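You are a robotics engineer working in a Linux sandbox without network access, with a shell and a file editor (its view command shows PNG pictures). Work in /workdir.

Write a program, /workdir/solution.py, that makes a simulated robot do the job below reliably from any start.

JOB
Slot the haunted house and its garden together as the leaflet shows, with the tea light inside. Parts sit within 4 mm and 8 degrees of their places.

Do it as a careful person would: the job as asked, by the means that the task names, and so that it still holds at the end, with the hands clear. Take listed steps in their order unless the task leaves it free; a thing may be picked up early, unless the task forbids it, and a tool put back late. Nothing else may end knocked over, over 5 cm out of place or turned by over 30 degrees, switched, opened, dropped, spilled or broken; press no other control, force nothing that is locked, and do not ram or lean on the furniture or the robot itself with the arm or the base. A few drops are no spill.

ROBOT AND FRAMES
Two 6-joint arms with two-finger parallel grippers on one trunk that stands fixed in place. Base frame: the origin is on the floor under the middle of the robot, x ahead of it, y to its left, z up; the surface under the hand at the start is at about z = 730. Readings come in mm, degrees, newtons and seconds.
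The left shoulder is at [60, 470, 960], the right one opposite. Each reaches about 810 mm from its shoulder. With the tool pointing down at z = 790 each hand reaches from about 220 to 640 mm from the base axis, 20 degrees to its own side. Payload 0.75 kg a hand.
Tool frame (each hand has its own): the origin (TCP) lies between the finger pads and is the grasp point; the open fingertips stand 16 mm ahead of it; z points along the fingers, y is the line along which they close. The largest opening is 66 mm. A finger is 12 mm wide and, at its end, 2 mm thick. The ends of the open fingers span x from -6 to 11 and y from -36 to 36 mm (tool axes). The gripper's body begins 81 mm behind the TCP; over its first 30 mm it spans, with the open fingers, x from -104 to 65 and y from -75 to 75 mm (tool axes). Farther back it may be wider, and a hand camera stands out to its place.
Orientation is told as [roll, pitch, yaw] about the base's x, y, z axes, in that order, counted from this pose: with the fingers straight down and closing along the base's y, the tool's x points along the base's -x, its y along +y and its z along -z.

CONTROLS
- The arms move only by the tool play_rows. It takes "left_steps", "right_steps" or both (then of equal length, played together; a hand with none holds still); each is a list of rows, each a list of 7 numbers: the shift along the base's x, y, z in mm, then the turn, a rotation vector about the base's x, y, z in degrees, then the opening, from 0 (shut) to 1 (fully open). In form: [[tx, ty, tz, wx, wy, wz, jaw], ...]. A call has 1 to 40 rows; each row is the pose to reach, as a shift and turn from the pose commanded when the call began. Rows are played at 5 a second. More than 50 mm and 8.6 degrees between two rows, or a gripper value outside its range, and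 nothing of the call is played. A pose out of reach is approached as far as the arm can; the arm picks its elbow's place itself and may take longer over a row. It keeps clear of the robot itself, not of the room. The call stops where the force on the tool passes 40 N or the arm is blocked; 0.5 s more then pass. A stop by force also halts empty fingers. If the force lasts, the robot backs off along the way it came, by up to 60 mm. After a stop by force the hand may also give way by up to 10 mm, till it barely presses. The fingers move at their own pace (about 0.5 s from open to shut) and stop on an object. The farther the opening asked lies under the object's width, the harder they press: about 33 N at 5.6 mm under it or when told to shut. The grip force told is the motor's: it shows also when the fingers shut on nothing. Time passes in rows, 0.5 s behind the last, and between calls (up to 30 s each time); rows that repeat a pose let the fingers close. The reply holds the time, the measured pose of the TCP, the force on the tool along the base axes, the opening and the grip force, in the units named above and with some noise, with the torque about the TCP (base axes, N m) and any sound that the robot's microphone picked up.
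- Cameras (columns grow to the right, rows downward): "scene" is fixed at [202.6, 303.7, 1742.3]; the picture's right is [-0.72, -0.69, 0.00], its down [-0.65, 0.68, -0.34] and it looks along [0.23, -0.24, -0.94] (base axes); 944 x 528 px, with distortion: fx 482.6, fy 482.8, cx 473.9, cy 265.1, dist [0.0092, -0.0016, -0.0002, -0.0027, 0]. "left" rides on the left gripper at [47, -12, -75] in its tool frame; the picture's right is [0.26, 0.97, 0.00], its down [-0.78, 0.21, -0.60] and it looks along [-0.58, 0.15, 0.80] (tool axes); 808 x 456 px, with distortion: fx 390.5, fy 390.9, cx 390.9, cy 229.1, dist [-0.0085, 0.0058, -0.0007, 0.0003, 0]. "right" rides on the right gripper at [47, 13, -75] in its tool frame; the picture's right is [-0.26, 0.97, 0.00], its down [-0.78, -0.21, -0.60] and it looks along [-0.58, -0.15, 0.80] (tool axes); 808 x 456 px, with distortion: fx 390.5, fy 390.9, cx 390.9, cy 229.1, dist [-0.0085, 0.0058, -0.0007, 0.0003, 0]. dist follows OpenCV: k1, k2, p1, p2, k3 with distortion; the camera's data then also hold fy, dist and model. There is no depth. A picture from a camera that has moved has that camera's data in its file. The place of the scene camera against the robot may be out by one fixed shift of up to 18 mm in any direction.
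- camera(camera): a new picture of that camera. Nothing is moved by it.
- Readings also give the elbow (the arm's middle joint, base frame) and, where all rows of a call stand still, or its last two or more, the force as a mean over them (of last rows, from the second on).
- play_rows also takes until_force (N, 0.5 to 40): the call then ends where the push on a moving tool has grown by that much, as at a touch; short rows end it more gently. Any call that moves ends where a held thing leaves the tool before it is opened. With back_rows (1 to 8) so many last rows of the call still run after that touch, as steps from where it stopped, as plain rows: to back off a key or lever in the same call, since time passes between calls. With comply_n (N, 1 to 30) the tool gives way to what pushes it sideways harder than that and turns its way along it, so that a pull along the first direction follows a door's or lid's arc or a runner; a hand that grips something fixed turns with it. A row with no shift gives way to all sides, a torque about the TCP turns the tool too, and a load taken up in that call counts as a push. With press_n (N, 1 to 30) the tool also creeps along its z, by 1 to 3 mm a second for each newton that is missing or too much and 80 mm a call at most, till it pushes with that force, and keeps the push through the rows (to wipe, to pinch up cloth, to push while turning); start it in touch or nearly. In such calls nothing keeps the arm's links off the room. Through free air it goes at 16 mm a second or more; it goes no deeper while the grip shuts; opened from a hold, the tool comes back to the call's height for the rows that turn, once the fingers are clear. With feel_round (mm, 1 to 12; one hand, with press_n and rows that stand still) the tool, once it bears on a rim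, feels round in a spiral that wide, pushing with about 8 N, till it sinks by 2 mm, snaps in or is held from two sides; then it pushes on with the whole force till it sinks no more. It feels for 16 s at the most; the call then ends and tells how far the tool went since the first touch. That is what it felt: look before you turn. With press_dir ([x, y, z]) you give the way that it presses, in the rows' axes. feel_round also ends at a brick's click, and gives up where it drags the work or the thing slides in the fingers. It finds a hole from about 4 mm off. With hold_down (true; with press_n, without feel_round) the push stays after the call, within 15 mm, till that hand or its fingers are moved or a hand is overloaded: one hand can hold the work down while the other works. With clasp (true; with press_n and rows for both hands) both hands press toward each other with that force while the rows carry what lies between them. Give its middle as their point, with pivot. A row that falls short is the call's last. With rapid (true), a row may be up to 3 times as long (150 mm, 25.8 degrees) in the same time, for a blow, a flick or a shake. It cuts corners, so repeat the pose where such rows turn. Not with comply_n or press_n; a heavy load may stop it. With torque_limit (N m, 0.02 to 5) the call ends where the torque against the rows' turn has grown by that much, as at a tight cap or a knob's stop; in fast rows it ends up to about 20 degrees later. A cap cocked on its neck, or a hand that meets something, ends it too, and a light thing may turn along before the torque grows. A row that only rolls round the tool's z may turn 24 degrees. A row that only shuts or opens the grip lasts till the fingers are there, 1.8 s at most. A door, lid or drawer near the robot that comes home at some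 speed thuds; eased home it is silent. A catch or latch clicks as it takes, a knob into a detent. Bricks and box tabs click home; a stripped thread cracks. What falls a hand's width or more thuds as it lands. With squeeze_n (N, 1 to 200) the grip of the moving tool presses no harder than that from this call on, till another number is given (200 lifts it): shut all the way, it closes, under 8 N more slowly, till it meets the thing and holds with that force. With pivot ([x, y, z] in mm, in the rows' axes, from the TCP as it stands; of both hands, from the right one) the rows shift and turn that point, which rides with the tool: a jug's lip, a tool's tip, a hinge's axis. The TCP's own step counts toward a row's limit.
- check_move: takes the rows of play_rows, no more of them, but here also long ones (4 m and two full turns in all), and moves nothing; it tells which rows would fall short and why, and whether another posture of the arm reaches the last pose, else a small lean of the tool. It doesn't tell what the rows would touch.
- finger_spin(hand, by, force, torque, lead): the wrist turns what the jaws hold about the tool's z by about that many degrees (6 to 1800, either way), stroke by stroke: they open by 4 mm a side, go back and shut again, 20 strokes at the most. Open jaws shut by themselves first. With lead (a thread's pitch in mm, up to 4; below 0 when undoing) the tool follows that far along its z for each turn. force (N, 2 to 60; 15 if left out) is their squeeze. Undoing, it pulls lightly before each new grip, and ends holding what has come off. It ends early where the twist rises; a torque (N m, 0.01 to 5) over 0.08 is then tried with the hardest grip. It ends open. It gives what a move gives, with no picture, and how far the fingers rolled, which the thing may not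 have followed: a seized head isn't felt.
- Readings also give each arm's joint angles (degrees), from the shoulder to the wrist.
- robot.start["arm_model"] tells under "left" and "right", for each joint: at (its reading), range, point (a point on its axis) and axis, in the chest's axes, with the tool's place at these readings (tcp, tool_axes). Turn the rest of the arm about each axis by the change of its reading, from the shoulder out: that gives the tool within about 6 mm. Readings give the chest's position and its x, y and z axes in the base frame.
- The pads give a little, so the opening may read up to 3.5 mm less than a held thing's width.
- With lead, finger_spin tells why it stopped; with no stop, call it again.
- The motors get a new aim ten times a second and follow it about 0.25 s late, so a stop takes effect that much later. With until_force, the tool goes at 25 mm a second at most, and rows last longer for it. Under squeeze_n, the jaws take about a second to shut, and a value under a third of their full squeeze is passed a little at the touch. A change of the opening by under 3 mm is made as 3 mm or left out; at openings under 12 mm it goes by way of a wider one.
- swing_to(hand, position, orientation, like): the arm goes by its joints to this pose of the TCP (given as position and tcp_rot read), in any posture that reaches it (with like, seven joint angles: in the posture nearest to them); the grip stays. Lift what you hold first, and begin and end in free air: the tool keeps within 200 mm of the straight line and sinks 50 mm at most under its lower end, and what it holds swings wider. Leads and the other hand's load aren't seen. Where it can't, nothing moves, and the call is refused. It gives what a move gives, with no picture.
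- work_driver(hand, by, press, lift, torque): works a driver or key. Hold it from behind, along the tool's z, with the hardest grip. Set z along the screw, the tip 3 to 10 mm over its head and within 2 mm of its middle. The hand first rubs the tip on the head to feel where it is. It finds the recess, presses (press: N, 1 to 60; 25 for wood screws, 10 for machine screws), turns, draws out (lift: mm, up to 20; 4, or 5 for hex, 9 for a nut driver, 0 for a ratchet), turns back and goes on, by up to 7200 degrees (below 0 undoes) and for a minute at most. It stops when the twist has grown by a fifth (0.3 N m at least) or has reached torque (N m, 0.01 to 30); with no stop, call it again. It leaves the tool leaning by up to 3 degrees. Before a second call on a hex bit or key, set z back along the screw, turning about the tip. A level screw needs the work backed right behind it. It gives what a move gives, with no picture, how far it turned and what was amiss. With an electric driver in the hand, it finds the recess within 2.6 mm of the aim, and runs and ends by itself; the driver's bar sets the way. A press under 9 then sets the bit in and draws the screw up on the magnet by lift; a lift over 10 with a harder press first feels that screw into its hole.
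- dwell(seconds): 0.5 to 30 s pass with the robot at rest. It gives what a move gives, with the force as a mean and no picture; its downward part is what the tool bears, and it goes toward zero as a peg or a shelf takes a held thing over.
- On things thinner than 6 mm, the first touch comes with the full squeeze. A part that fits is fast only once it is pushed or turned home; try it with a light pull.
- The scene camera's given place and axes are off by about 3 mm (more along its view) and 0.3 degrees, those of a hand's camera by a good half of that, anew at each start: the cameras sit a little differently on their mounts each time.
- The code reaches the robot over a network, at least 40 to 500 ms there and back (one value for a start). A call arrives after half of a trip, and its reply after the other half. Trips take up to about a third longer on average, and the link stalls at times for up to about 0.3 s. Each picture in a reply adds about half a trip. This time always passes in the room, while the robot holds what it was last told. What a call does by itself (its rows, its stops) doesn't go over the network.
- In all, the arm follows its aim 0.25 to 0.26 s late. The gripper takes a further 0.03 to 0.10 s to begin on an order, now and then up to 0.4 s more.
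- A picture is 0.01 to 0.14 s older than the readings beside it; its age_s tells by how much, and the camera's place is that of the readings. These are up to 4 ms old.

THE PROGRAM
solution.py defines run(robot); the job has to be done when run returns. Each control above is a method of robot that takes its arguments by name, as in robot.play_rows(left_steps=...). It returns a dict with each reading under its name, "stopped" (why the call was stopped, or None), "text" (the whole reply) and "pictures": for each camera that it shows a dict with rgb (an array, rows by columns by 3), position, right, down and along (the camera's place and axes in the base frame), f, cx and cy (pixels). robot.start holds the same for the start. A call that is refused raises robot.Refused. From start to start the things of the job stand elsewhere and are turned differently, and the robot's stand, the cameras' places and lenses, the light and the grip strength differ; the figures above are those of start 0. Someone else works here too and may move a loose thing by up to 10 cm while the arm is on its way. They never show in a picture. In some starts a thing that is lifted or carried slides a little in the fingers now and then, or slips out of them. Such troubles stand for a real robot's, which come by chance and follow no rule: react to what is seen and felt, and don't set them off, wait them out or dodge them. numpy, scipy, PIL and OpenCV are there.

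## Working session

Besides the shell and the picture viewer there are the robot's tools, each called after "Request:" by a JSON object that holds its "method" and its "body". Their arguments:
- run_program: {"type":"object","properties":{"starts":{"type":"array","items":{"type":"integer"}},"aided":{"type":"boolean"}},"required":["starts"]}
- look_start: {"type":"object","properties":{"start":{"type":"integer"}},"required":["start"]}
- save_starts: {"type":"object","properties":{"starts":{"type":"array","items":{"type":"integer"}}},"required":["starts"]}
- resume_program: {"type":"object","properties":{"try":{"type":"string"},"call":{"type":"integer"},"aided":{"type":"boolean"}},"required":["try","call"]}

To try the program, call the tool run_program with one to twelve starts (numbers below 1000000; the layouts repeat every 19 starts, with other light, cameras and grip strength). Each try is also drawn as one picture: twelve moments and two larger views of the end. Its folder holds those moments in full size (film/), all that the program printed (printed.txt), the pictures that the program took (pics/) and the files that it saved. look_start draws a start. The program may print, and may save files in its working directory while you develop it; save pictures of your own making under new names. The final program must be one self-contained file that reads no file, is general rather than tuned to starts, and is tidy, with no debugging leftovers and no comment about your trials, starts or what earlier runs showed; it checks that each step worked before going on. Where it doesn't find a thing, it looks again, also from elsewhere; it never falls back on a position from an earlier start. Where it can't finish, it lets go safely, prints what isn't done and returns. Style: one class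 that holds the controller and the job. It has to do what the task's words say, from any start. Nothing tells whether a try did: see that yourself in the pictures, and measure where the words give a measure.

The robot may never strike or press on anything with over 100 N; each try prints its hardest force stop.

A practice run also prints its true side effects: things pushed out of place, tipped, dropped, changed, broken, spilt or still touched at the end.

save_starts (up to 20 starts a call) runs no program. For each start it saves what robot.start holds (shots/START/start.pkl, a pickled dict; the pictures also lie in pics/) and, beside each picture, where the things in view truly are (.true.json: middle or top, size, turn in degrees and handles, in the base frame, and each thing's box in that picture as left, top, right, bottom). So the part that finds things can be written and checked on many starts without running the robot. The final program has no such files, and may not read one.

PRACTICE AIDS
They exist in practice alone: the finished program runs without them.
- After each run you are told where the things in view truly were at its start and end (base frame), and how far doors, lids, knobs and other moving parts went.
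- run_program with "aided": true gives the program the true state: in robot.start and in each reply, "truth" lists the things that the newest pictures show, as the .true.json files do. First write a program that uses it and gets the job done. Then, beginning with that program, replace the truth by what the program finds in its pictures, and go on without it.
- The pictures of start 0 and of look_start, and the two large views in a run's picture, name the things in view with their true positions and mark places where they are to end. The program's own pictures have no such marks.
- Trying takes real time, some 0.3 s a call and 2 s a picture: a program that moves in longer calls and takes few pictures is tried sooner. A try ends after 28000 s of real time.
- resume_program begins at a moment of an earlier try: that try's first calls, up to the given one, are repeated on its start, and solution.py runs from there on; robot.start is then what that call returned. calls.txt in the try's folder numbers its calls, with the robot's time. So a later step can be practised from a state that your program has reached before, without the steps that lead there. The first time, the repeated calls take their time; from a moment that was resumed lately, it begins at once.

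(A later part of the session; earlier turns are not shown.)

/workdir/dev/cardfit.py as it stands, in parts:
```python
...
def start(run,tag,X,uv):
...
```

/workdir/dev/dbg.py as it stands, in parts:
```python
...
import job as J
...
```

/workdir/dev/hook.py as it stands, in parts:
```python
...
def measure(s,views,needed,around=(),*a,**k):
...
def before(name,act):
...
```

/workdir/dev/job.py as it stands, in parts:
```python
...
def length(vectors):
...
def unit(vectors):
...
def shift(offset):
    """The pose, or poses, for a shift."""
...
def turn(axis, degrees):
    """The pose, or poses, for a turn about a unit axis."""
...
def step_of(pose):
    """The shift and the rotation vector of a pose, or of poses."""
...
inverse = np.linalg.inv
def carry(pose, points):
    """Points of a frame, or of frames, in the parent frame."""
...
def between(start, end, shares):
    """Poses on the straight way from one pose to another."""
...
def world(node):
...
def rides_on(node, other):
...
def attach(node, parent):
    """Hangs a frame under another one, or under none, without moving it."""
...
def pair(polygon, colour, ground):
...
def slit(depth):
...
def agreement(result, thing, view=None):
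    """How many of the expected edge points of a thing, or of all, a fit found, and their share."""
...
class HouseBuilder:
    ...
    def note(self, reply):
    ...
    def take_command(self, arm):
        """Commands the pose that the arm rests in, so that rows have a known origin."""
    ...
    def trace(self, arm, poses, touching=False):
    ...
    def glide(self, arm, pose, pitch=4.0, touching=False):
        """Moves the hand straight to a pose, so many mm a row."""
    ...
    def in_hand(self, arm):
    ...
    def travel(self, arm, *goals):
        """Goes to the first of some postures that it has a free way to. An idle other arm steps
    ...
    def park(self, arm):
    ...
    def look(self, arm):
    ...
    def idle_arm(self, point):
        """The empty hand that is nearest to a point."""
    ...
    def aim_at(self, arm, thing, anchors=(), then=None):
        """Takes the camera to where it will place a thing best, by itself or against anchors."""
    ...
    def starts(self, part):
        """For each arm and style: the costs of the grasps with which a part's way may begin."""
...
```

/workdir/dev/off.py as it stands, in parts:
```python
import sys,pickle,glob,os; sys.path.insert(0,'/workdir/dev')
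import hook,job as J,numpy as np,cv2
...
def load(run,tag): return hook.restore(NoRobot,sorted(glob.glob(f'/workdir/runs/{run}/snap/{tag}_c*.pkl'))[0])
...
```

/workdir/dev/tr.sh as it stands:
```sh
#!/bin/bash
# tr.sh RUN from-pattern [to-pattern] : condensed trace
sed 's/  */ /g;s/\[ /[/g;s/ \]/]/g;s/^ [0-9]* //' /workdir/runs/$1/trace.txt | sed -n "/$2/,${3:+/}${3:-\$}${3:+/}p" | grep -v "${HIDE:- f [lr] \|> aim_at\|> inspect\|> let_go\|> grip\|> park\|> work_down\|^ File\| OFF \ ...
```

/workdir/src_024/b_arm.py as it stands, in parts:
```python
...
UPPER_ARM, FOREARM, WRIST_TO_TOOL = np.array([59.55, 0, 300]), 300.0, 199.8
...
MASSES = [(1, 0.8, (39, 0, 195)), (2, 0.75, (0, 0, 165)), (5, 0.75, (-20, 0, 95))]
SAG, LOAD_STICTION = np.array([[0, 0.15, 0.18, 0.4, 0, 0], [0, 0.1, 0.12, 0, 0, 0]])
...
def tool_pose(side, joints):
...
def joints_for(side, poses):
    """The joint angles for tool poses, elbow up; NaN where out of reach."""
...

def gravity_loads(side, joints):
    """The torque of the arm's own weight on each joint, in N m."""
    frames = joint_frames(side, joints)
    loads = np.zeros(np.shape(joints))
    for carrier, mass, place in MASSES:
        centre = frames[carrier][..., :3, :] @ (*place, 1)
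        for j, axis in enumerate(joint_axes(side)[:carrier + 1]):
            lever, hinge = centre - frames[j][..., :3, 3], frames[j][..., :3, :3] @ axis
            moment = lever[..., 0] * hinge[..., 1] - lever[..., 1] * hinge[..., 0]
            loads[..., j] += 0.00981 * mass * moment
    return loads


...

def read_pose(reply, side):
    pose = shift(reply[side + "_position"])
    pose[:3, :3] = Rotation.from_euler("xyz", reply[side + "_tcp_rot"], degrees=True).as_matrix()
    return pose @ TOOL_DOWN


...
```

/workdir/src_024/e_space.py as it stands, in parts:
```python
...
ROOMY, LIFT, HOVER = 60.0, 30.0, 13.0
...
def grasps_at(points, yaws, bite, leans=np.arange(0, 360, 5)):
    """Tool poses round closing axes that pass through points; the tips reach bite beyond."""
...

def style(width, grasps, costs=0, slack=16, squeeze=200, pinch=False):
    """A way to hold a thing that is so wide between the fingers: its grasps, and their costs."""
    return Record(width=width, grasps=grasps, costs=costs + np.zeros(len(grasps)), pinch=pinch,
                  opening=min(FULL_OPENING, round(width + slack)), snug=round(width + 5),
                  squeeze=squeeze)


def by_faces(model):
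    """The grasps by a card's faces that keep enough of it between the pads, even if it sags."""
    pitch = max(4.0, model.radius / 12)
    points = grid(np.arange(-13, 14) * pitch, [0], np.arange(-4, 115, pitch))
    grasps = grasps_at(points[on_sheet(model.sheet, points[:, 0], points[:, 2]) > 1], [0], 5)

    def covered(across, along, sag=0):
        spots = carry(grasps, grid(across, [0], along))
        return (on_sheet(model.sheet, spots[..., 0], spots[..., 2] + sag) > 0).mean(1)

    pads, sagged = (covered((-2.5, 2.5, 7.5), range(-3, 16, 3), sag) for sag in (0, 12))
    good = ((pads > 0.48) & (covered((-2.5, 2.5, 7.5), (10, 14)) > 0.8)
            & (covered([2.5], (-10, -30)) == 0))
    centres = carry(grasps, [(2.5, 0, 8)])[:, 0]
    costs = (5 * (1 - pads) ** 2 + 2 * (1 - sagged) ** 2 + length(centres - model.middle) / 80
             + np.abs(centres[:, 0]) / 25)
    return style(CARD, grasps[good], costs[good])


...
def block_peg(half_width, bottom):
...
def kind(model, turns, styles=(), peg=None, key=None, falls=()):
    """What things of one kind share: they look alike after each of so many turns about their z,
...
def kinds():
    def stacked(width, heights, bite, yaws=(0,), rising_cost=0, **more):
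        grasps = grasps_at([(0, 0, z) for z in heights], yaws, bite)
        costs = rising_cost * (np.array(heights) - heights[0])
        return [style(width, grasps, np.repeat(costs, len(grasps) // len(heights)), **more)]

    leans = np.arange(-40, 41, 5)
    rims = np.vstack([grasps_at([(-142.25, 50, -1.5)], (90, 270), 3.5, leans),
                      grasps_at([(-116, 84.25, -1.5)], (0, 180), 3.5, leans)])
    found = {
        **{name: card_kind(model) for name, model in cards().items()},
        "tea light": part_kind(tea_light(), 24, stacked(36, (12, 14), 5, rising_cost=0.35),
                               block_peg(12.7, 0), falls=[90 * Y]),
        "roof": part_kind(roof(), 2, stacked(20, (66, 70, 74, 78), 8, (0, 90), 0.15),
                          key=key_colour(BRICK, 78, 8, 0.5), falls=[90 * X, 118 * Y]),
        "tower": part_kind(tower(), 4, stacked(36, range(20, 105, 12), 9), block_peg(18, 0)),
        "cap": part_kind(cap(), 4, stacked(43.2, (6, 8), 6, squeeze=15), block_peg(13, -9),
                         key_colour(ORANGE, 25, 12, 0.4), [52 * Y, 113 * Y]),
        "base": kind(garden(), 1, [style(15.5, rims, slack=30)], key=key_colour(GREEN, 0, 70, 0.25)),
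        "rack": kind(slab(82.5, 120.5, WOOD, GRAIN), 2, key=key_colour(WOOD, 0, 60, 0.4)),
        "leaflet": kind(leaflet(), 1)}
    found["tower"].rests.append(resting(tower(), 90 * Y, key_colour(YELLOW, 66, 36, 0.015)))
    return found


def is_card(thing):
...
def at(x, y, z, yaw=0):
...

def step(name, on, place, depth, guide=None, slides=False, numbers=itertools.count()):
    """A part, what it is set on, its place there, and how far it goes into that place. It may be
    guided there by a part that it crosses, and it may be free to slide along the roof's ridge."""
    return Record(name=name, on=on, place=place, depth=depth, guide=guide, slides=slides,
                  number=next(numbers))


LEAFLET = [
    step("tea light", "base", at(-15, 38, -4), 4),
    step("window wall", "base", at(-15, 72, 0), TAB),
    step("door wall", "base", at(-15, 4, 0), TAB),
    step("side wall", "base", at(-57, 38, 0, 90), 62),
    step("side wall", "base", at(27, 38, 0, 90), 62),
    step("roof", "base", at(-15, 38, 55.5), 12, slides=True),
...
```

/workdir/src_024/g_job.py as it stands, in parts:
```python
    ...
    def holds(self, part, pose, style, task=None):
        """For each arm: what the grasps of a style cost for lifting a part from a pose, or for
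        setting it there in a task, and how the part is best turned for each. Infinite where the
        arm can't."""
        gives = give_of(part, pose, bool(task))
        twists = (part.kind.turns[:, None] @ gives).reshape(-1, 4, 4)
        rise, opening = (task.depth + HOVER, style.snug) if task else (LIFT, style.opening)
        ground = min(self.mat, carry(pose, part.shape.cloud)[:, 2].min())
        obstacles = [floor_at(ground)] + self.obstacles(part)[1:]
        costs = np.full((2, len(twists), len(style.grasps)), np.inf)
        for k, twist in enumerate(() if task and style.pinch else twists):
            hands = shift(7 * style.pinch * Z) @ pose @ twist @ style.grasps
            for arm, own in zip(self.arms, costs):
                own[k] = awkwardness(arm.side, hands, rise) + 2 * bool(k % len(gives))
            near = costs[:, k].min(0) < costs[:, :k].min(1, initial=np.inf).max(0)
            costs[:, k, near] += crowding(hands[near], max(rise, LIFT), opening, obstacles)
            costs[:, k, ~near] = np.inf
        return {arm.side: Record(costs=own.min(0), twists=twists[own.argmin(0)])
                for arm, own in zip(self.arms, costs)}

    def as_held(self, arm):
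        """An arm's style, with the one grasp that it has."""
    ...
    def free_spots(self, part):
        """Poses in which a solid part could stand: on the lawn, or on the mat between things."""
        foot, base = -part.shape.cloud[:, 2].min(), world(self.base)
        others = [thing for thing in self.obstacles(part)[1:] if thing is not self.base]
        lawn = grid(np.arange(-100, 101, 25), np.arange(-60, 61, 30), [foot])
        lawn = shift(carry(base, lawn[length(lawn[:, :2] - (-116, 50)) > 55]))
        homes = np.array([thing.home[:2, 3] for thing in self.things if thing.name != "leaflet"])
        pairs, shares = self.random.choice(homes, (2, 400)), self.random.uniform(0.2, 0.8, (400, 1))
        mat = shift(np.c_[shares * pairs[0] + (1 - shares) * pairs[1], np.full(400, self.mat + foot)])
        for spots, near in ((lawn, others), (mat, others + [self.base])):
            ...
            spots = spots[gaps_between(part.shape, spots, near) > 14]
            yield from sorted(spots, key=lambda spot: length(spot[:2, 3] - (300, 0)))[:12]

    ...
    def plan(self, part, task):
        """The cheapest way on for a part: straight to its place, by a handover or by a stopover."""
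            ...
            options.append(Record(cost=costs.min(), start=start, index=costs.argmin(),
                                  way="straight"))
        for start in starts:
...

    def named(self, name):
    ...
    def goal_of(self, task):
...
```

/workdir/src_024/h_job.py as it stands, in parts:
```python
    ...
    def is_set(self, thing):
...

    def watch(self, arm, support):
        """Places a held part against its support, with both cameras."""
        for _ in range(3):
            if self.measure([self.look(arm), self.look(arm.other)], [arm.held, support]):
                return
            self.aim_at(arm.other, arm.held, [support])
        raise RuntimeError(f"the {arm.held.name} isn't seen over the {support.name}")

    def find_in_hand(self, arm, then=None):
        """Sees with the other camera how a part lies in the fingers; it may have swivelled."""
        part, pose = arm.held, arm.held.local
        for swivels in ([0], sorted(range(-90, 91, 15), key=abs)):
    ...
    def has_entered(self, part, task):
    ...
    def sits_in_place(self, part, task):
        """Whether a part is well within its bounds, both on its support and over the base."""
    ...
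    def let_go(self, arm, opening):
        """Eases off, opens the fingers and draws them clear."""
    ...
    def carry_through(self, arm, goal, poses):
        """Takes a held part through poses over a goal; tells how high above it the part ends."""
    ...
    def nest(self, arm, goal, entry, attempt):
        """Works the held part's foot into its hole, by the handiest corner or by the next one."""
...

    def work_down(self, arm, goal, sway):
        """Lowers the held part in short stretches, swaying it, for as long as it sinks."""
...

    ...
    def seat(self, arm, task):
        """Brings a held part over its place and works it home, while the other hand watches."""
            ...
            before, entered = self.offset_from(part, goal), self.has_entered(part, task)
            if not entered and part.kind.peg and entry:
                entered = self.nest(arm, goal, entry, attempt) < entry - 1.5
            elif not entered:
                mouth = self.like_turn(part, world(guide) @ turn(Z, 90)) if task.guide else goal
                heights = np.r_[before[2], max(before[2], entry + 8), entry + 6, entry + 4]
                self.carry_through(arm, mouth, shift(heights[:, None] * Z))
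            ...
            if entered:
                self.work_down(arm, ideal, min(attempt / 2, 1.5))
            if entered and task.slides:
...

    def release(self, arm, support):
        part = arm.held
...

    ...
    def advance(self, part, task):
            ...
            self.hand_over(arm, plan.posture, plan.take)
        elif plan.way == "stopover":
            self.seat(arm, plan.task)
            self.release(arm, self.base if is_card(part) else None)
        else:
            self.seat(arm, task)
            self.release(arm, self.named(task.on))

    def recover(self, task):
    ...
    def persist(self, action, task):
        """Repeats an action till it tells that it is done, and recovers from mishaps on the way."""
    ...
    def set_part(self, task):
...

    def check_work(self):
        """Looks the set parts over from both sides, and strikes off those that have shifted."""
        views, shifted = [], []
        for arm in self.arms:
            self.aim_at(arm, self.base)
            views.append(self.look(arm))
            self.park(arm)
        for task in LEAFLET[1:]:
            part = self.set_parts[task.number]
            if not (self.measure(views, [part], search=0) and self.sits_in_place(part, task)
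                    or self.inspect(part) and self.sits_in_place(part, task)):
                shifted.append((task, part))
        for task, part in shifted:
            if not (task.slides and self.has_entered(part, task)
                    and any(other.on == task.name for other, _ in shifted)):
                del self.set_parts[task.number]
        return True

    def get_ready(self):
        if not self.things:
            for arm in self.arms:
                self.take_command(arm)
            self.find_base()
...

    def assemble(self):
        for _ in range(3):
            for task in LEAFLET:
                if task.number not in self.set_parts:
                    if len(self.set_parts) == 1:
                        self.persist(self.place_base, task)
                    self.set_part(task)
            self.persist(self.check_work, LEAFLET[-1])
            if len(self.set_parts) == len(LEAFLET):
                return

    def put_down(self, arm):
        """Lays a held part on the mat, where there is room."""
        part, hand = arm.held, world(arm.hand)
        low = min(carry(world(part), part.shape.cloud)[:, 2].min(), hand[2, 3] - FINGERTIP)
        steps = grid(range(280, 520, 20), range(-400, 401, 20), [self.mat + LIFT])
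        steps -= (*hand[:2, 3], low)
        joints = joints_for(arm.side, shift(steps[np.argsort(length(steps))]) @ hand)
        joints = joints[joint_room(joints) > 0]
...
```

```bash
cd /workdir; cat > /tmp/e1.py <<'E'
import sys; sys.path.insert(0,'/workdir/dev'); from ed import *
H,G,S,B='h_job.py','g_job.py','e_space.py','b_arm.py'
# arm
sub(B,'''def gravity_loads(side, joints):
    """The torque of the arm's own weight on each joint, in N m."""''','''def gravity_loads(side, joints, masses=MASSES):
    """The torque of the arm's own weight, or of other masses, on each joint, in N m."""''')
sub(B,"in MASSES:","in masses:")
sub(B,'''def read_pose(''','''def yielding_way(side, joints, point):
    """The way that a point of the tool gives under a weight. The soft arm presses straight down
    when its command creeps this way."""
    loads = gravity_loads(side, joints, [(5, 1, point + WRIST_TO_TOOL * Z)])
    ends = carry(tool_pose(side, np.array([joints, joints + SAG * loads])), [point])
    return unit(ends[1, 0] - ends[0, 0])


def read_pose(''')
# styles
sub(S,'''def style(width, grasps, costs=0, slack=16, squeeze=200, pinch=False):
    """A way to hold a thing that is so wide between the fingers: its grasps, and their costs."""''','''def style(width, grasps, costs=0, slack=16, squeeze=200, pinch=False, weak=False):
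    """A way to hold a thing that is so wide between the fingers: its grasps, and their costs.
    A weak one will do to carry the thing, but not to work it into its place."""''')
sub(S,"                  squeeze=squeeze)","                  squeeze=squeeze, weak=weak or pinch)")
sub(S,"             + np.abs(centres[:, 0]) / 25)","             + (centres[:, 0] / 22) ** 2)")
sub(S,'''    def stacked(width, heights, bite, yaws=(0,), rising_cost=0, **more):
        grasps = grasps_at([(0, 0, z) for z in heights], yaws, bite)
        costs = rising_cost * (np.array(heights) - heights[0])''','''    def stacked(width, heights, bite, yaws=(0,), cost=0, rising_cost=0, **more):
        grasps = grasps_at([(0, 0, z) for z in heights], yaws, bite)
        costs = cost + rising_cost * (np.array(heights) - heights[0])''')
sub(S,"(0, 90), 0.15),","(0, 90), rising_cost=0.15),")
sub(S,'''stacked(43.2, (6, 8), 6, squeeze=15), block_peg(13, -9),
                         key_colour''','''stacked(43.2, (6, 8), 6, squeeze=15)
                         + stacked(27, [32], 2, cost=5, squeeze=8, weak=True), block_peg(13, -9),
                         key_colour''')
sub(G,"() if task and style.pinch else twists","() if task and task.depth and style.weak else twists")
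sub(G,"(300, 0)))[:12]","(300, 0)))[:20]")
sub(S,'''def step(name, on, place, depth, guide=None, slides=False, numbers=itertools.count()):
    """A part, what it is set on, its place there, and how far it goes into that place. It may be
    guided there by a part that it crosses, and it may be free to slide along the roof's ridge."""
    return Record(name=name, on=on, place=place, depth=depth, guide=guide, slides=slides,
                  number=next(numbers))''','''def step(name, on, place, depth, guide=None, slides=False, hug=0 * Z, numbers=itertools.count()):
    """A part, what it is set on, its place there, and how far it goes into that place. It may be
    guided there by a part that it crosses, be free to slide along the roof's ridge, or hug an
    edge that leads it into its slit."""
    return Record(name=name, on=on, place=place, depth=depth, guide=guide, slides=slides, hug=hug,
                  number=next(numbers))''')
sub(S,'at(-57, 38, 0, 90), 62)','at(-57, 38, 0, 90), 62, hug=2 * X)')
sub(S,'at(27, 38, 0, 90), 62)','at(27, 38, 0, 90), 62, hug=-2 * X)')
# tracking
fn(H,'inspect','''
    def find_slide(self, views, thing):
        """The set roof, and a thing on it, may have slid along the ridge: sees how far."""
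        roof = self.named("roof")
        if self.is_set(roof) and rides_on(thing, roof):
            pose, rated = roof.local, []
            for roof.local in pose @ shift(np.outer((0, -5, 5, -10, 10, -15, 15), Y)):
                result = self.measure(views, [roof], [thing])
                rated.append((agreement(result, roof)[1] if result else 0, roof.local))
            roof.local = max(rated, key=lambda pair: pair[0])[1]

    def inspect(self, thing):
        """Whether a thing is about where it is thought to be; looks from another side if need be."""
        arm = self.idle_arm(world(thing)[:3, 3])
        anchors = [thing.parent] if self.is_set(thing) else []
        for _ in range(2):
            self.aim_at(arm, thing, anchors)
            views = [self.look(arm)]
            self.find_slide(views, thing)
            if self.measure(views, [thing], search=24):
                return True
        return False
''')
fn(H,'watch','''
    def watch(self, arm, support):
        """Places a held part against its support, with both cameras."""
        for _ in range(3):
            views = [self.look(arm), self.look(arm.other)]
            self.find_slide(views[1:], support)
            if self.measure(views, [arm.held, support]):
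                return
            self.aim_at(arm.other, arm.held, [support])
        raise RuntimeError(f"the {arm.held.name} isn't seen over the {support.name}")
''')
fn(H,'lift','''
    def stays_put(self, arm, board):
        """Whether a board is seen to lie level, rather than to hang on the part taken from it."""
        rest = board.local
        seen = self.measure([self.look(arm)], [], [board]) or self.inspect(board)
        change = step_of(inverse(rest) @ board.local)
        if change[2] > 7 or length(change[3:5]) > 2.5:
            board.local, seen = rest, False
        return seen

    def lift(self, arm, board):
        """Lifts a gripped part; a card is rocked as it rises, lest its board come along."""
        part, hand = arm.held, world(arm.hand)
        rises = np.r_[0, 0, 0, 0, np.linspace(0.3, 13, 22), 17, 22, 27, LIFT]
        beat, size = np.arange(len(rises)) * np.pi / 3, (rises < 11) * is_card(part)
        rocking = turn(Z, 1.2 * size * np.sin(beat)) @ turn(X, size * np.sin(0.6 * beat))
        poses = shift(rises[:, None] * Z) @ world(part) @ rocking @ inverse(self.in_hand(arm))
        self.trace(arm, poses, True)
        if board and not self.stays_put(arm, board):
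            self.glide(arm, hand, 2, True)
            attach(part, board)
            self.let_go(arm, arm.style.opening)
            raise RuntimeError(f"the {board.name} came along with the {part.name}")
''')
fn(H,'work_down','''
    def feel_in(self, arm, goal, entry, width):
        """Sets the held card's tabs on their slots. Where they bear on the rim, it presses them
        on and feels round in a spiral till they sink."""
        now = inverse(goal) @ world(arm.held)
        poses = shift(np.outer(entry + np.linspace(HOVER, -3, 14), Z))
        poses = np.vstack([between(now, poses[0], (0, 0.5)), poses])
        if self.carry_through(arm, goal, poses) > entry - 1.5:
            way = yielding_way(arm.side, arm.joints, self.in_hand(arm)[:3, 3])
            self.note(self.robot.play_rows(**{arm.side + "_steps": [[0] * 7] * 3}, press_n=4,
                                           press_dir=way.tolist(), feel_round=width))
            self.take_command(arm)
        return (inverse(goal) @ world(arm.held))[2, 3]

    def work_down(self, arm, goal, task, attempt):
        """Lowers the held part in short stretches for as long as it sinks. Where it has stuck
        before, it is eased off first and swayed."""
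        rise, beat = (inverse(goal) @ world(arm.held))[2, 3], np.arange(11) * np.pi / 2
        sways = min(attempt / 2, 1.5) * np.minimum(1, np.arange(11)[::-1] / 3)
        hug, ease = world(self.base)[:3, :3] @ task.hug, min(4, task.depth / 4) * bool(attempt)
        while True:
            rises, ease = np.linspace(rise + ease - 1, max(rise - 11, -2.5), 11), 0
            poses = (shift(np.c_[sways * np.sin(beat * 0.6), sways * np.sin(beat), rises])
                     @ shift(np.outer(np.abs(rises - 22) < 13, hug @ goal[:3, :3]))
                     @ turn(Z, 0.5 * sways * np.sin(beat * 0.75)))
            rise = self.carry_through(arm, goal, poses)
            if rises[-1] < -2 or rise > rises[-1] + 7:
                return
''')
sub(H,"self.work_down(arm, ideal, min(attempt / 2, 1.5))","self.work_down(arm, ideal, task, attempt)")
sub(H,'''            if not entered and part.kind.peg and entry:
                entered = self.nest(arm, goal, entry, attempt) < entry - 1.5
''','''            if not entered and part.kind.peg and is_card(part):
                entered = self.feel_in(arm, goal, entry, min(5 + 2 * attempt, 9)) < entry - 1.5
            elif not entered and part.kind.peg:
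                entered = self.nest(arm, goal, entry, attempt) < entry - 1.5
''')
sub(H,"heights = np.r_[before[2], max(before[2], entry + 8), entry + 6, entry + 4]","heights = np.r_[np.arange(before[2], entry, 6), entry + np.array([8, 8, 6, 4])]")
sub(H,'''    def release(self''','''    def stand_down(self, arm, task):
        """Stands a held solid on a level top, to wait there."""
        part, spot = arm.held, self.goal_of(task)
        spot = spot @ self.holds(part, spot, self.as_held(arm), task)[arm.side].twists[0]
        self.travel(arm, joints_for(arm.side, shift(HOVER * Z) @ spot @ inverse(self.in_hand(arm))))
        self.find_in_hand(arm)
        self.carry_through(arm, spot, shift(np.outer(np.linspace(HOVER, -5, 12), Z)))
        self.release(arm, None)

    def release(self''')
sub(H,'''        elif plan.way == "stopover":
            self.seat(arm, plan.task)
            self.release(arm, self.base if is_card(part) else None)
        else:
            self.seat(arm, task)
            self.release(arm, self.named(task.on))
''','''        elif plan.task.depth:
            self.seat(arm, plan.task)
            self.release(arm, self.named(plan.task.on))
        else:
            self.stand_down(arm, plan.task)
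''')
sub(G,'''                                  way="straight"))''','''                                  way="straight", task=task))''')
fn(H,'check_work','''
    def check_work(self):
        """Looks the set parts over from both sides, and strikes off those that have shifted. The
        walls can't have while the roof is on them."""
        views, shifted = [], []
        for arm in self.arms:
            self.aim_at(arm, self.base)
            views.append(self.look(arm))
            self.park(arm)
        self.find_slide(views, self.named("roof"))
        for task in (task for task in LEAFLET[:0:-1] if task.number in self.set_parts):
            part = self.set_parts[task.number]
            seen = (self.measure(views, [part], search=0) and self.sits_in_place(part, task)
                    or self.inspect(part))
            roofed = seen and task.name == "roof" and self.has_entered(part, task)
            if not (seen and self.sits_in_place(part, task) or roofed and "bat" in shifted):
                shifted.append(task.name)
                del self.set_parts[task.number]
            if roofed:
                break
        return True
''')
fn(H,'assemble','''
    def assemble(self):
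        """Goes through the leaflet's open steps and checks the work, in up to three rounds."""
        for _ in range(3):
            try:
                for task in LEAFLET:
                    if task.number not in self.set_parts:
                        if len(self.set_parts) == 1:
                            self.persist(self.place_base, task)
                        self.set_part(task)
            except RuntimeError as mishap:
                print(f"Looking the work over: {mishap}.")
                for arm in filter(lambda arm: arm.held, self.arms):
                    self.put_down(arm)
            self.persist(self.check_work, LEAFLET[-1])
            if len(self.set_parts) == len(LEAFLET):
                return
''')
E
python3 /tmp/e1.py && python3 dev/build.py && sed -i 's/^for n in .true_up nest work_down/for n in '"'"'feel_in stand_down true_up nest work_down/' dev/hook.py && grep -n "^for n in" dev/hook.py | cut -c1-100; ls runs/024_start69/snap runs/024_start64/snap runs/024_start66/snap; cat dev/off.py
```

```text
73:for n in 'feel_in stand_down true_up nest work_down get_ready place_base find_base calibrate surv
runs/024_start64/snap:
cal_c40.pkl
chk_c605.pkl
end_c853.pkl
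np1_c471.pkl
np2_c834.pkl
np3_c846.pkl
r06_c699.pkl
r06_c759.pkl
r06_c782.pkl
r06_c853.pkl
seek_c644.pkl
seek_c707.pkl
seek_c799.pkl
t00_c60.pkl
t01_c98.pkl
t02_c130.pkl
t03_c179.pkl
t04_c221.pkl
t05_c248.pkl
t06_c280.pkl
t06_c634.pkl
t07_c312.pkl
t08_c333.pkl
t09_c354.pkl
t10_c378.pkl
t11_c410.pkl
t12_c448.pkl
t13_c486.pkl
t14_c518.pkl
t15_c545.pkl
t16_c582.pkl

runs/024_start66/snap:
cal_c38.pkl
chk_c611.pkl
chk_c775.pkl
end_c790.pkl
r06_c669.pkl
r06_c733.pkl
seek_c66.pkl
seek_c685.pkl
t00_c62.pkl
t01_c111.pkl
t02_c141.pkl
t03_c169.pkl
t04_c215.pkl
t05_c243.pkl
t06_c268.pkl
t06_c623.pkl
t07_c298.pkl
t08_c319.pkl
t09_c363.pkl
t10_c392.pkl
t11_c422.pkl
t12_c450.pkl
t13_c472.pkl
t14_c524.pkl
t15_c562.pkl
t16_c586.pkl

runs/024_start69/snap:
cal_c43.pkl
end_c385.pkl
r08_c346.pkl
r08_c353.pkl
r08_c379.pkl
r08_c385.pkl
t00_c63.pkl
t01_c106.pkl
t02_c139.pkl
t03_c193.pkl
t04_c220.pkl
t05_c247.pkl
t06_c275.pkl
t07_c308.pkl
t08_c344.pkl
import sys,pickle,glob,os; sys.path.insert(0,'/workdir/dev')
import hook,job as J,numpy as np,cv2
from job import *
from dbg import draw;from mont import mont
hook.LOG=sys.stdout
class NoRobot: start=None;Refused=Exception
def load(run,tag): return hook.restore(NoRobot,sorted(glob.glob(f'/workdir/runs/{run}/snap/{tag}_c*.pkl'))[0])
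def view(run,n):
    d,T=pickle.load(open(f'/workdir/runs/{run}/view%03d.pkl'%n,'rb'));v=Record(**d);v.rgb=v.rgb.astype(np.float32);v.tones=tone(v.rgb);v.T=T;return v
```

```bash
cd /workdir; cat > /tmp/t.py <<'E'
import sys; sys.path.insert(0,'/workdir/dev')
from off import *
import time
for tag in ('t08','r08'):
    b=load('024_start69',tag);cap=b.named('cap');t=time.time()
    print(step_of(world(cap)).round(1))
    for st in b.starts(cap): print(st.arm.side,st.style.width,len(st.style.grasps),st.costs.min())
    p=b.plan(cap,LEAFLET[8]);print(p.cost,p.start.style.width,time.time()-t)
E
python3 /tmp/t.py; dev/tr.sh 024_start69 "TASK 8" | cut -c1-170 | grep -av "^c[0-9]* f " | head -50
```

```text
[ 657.5 -211.5  752.7   -0.6   -0.1    6.9]
left 43.2 144 inf
right 43.2 144 inf
left 27 31 inf
right 27 31 7.937910581075167
     0 c344  PLAN cap right handover 19.4  tcp [ 7.  0. 44.] dir [-0.34  0.   -0.94]
19.381924869955157 27 0.3738431930541992
[ 659.4 -209.9  753.9    0.    -0.7    8.6]
left 43.2 144 inf
right 43.2 144 inf
left 27 31 inf
right 27 31 8.012513164589414
     0 c346  PLAN cap right handover 19.5  tcp [ 7.  0. 44.] dir [-0.34  0.   -0.94]
19.456527453469402 27 0.2991819381713867
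c344 TASK 8 cap cpu 130
c344 > set_part cap
c344 > keep_track cap
c346 M81 ok [118] 133/0.84 | cap 133/0.84 [2. 1.4 1.2 0.6 -0.6 1.7]
c346 > advance cap cap
c346 PLAN cap left straight inf tcp [2. 0. 16.] dir [0. 0. -1.]
c346 PLAN cap left straight inf tcp [2. 0. 16.] dir [0. 0. -1.]
c346 PLAN cap left straight inf tcp [2. 0. 16.] dir [0. 0. -1.]
c346 PLAN cap left straight inf tcp [2. 0. 16.] dir [0. 0. -1.]
c346 ! advance no grasp takes the cap to its place
c346 > recover cap
c351 > keep_track cap
c353 M82 ok [119] 149/0.98 | cap 149/0.98 [1.2 -1. 0.7 0.6 0.3 0.1]
c353 > advance cap cap
c353 PLAN cap left straight inf tcp [2. 0. 16.] dir [0. 0. -1.]
c353 PLAN cap left straight inf tcp [2. 0. 16.] dir [0. 0. -1.]
c353 PLAN cap left straight inf tcp [2. 0. 16.] dir [0. 0. -1.]
c353 PLAN cap left straight inf tcp [2. 0. 16.] dir [0. 0. -1.]
c353 ! advance no grasp takes the cap to its place
c353 > recover cap
c357 > keep_track cap
c359 M83 ok [120] 106/0.79 | cap 106/0.79 [-0.2 -1. 0.5 -0.5 0.5 0.2]
c359 > advance cap cap
c359 PLAN cap left straight inf tcp [2. 0. 16.] dir [0. 0. -1.]
c359 PLAN cap left straight inf tcp [2. 0. 16.] dir [0. 0. -1.]
c359 PLAN cap right stopover 29.0 tcp [-4. 0. 18.] dir [0.57 0. -0.82]
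c359 PLAN cap left straight inf tcp [2. 0. 16.] dir [0. 0. -1.]
c359 > drag rack
c359 > keep_track rack
c361 M84 ok [121] 708/0.73 | rack 277/0.99 [-0.2 0.4 0.2 -0.3 -0.3 0.2]
c364 M85 ok [122] 229/0.86 | ghost 22/0.76 [-0.9 -0. -1.3 0. -0.1 0.2] | rack 39/1.00 [-1.1 -0.9 -0.8 -0.1 -0. 0.]
c368 M86 ok [123] 156/0.60 | rack 37/0.97 [3.3 -0.2 0.2 0.3 -0.2 2.1]
c370 M87 ok [124] 186/0.76 | rack 36/0.80 [0.3 0.6 0.1 -0.1 -0.1 1.]
c373 > keep_track rack
c376 M88 ok [125] 799/0.84 | rack 268/0.97 [-0.3 1.1 -0.6 -0.2 0.4 0.]
c376 > keep_track cap
c379 M89 ok [126] 122/0.88 | cap 122/0.88 [-1.1 2.4 -1.6 0.5 -0.3 -0.]
c379 > advance cap cap
c379 PLAN cap left straight inf tcp [2. 0. 16.] dir [0. 0. -1.]
c379 PLAN cap left straight inf tcp [2. 0. 16.] dir [0. 0. -1.]
c379 PLAN cap left straight inf tcp [2. 0. 16.] dir [0. 0. -1.]
c379 PLAN cap left straight inf tcp [2. 0. 16.] dir [0. 0. -1.]
c379 ! advance no grasp takes the cap to its place
c379 > recover cap
c383 > keep_track cap
c385 M90 ok [127] 151/0.96 | cap 151/0.96 [0.5 -0.3 -0.5 -0.6 -0.5 -0.3]
c385 > advance cap cap
c385 PLAN cap left straight inf tcp [2. 0. 16.] dir [0. 0. -1.]
c385 PLAN cap left straight inf tcp [2. 0. 16.] dir [0. 0. -1.]
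c385 PLAN cap left straight inf tcp [2. 0. 16.] dir [0. 0. -1.]
```

```bash
cd /workdir; echo '{"keep":false,"maxfail":4}' > dev/conf.json; cp -r src src_027; cat dev/nests.py
```

```text
import sys,re,glob
# list every seat with its attempts
for d in sorted(glob.glob('/workdir/runs/%s_*'%sys.argv[1])):
    L=[re.sub(r' +',' ',l).replace('[ ','[').replace(' ]',']').strip() for l in open(d+'/trace.txt',errors='ignore')]
    task='';out=[];cur=None
    for l in L:
        m=re.search(r'TASK (\d+) (.*) cpu',l)
        if m: task=m.group(1)+' '+m.group(2)
        if '> seat' in l: cur=[task,l.split()[-2] if 0 else re.search(r'seat (\w+)',l).group(1),[]];out.append(cur)
        if cur is not None and '> nest' in l: cur[2].append('N')
        if cur is not None and '> work_down' in l: cur[2].append('W')
        m=re.search(r' at \[(.*?)\]',l)
        if cur is not None and m: cur[2].append('%.1f'%float(m.group(1).split()[2]))
    print('==',d[-11:])
    for t,a,s in out:
        if s.count('N')>1 or s.count('W')>1: print('  ',t,a[0],' '.join(s))
```

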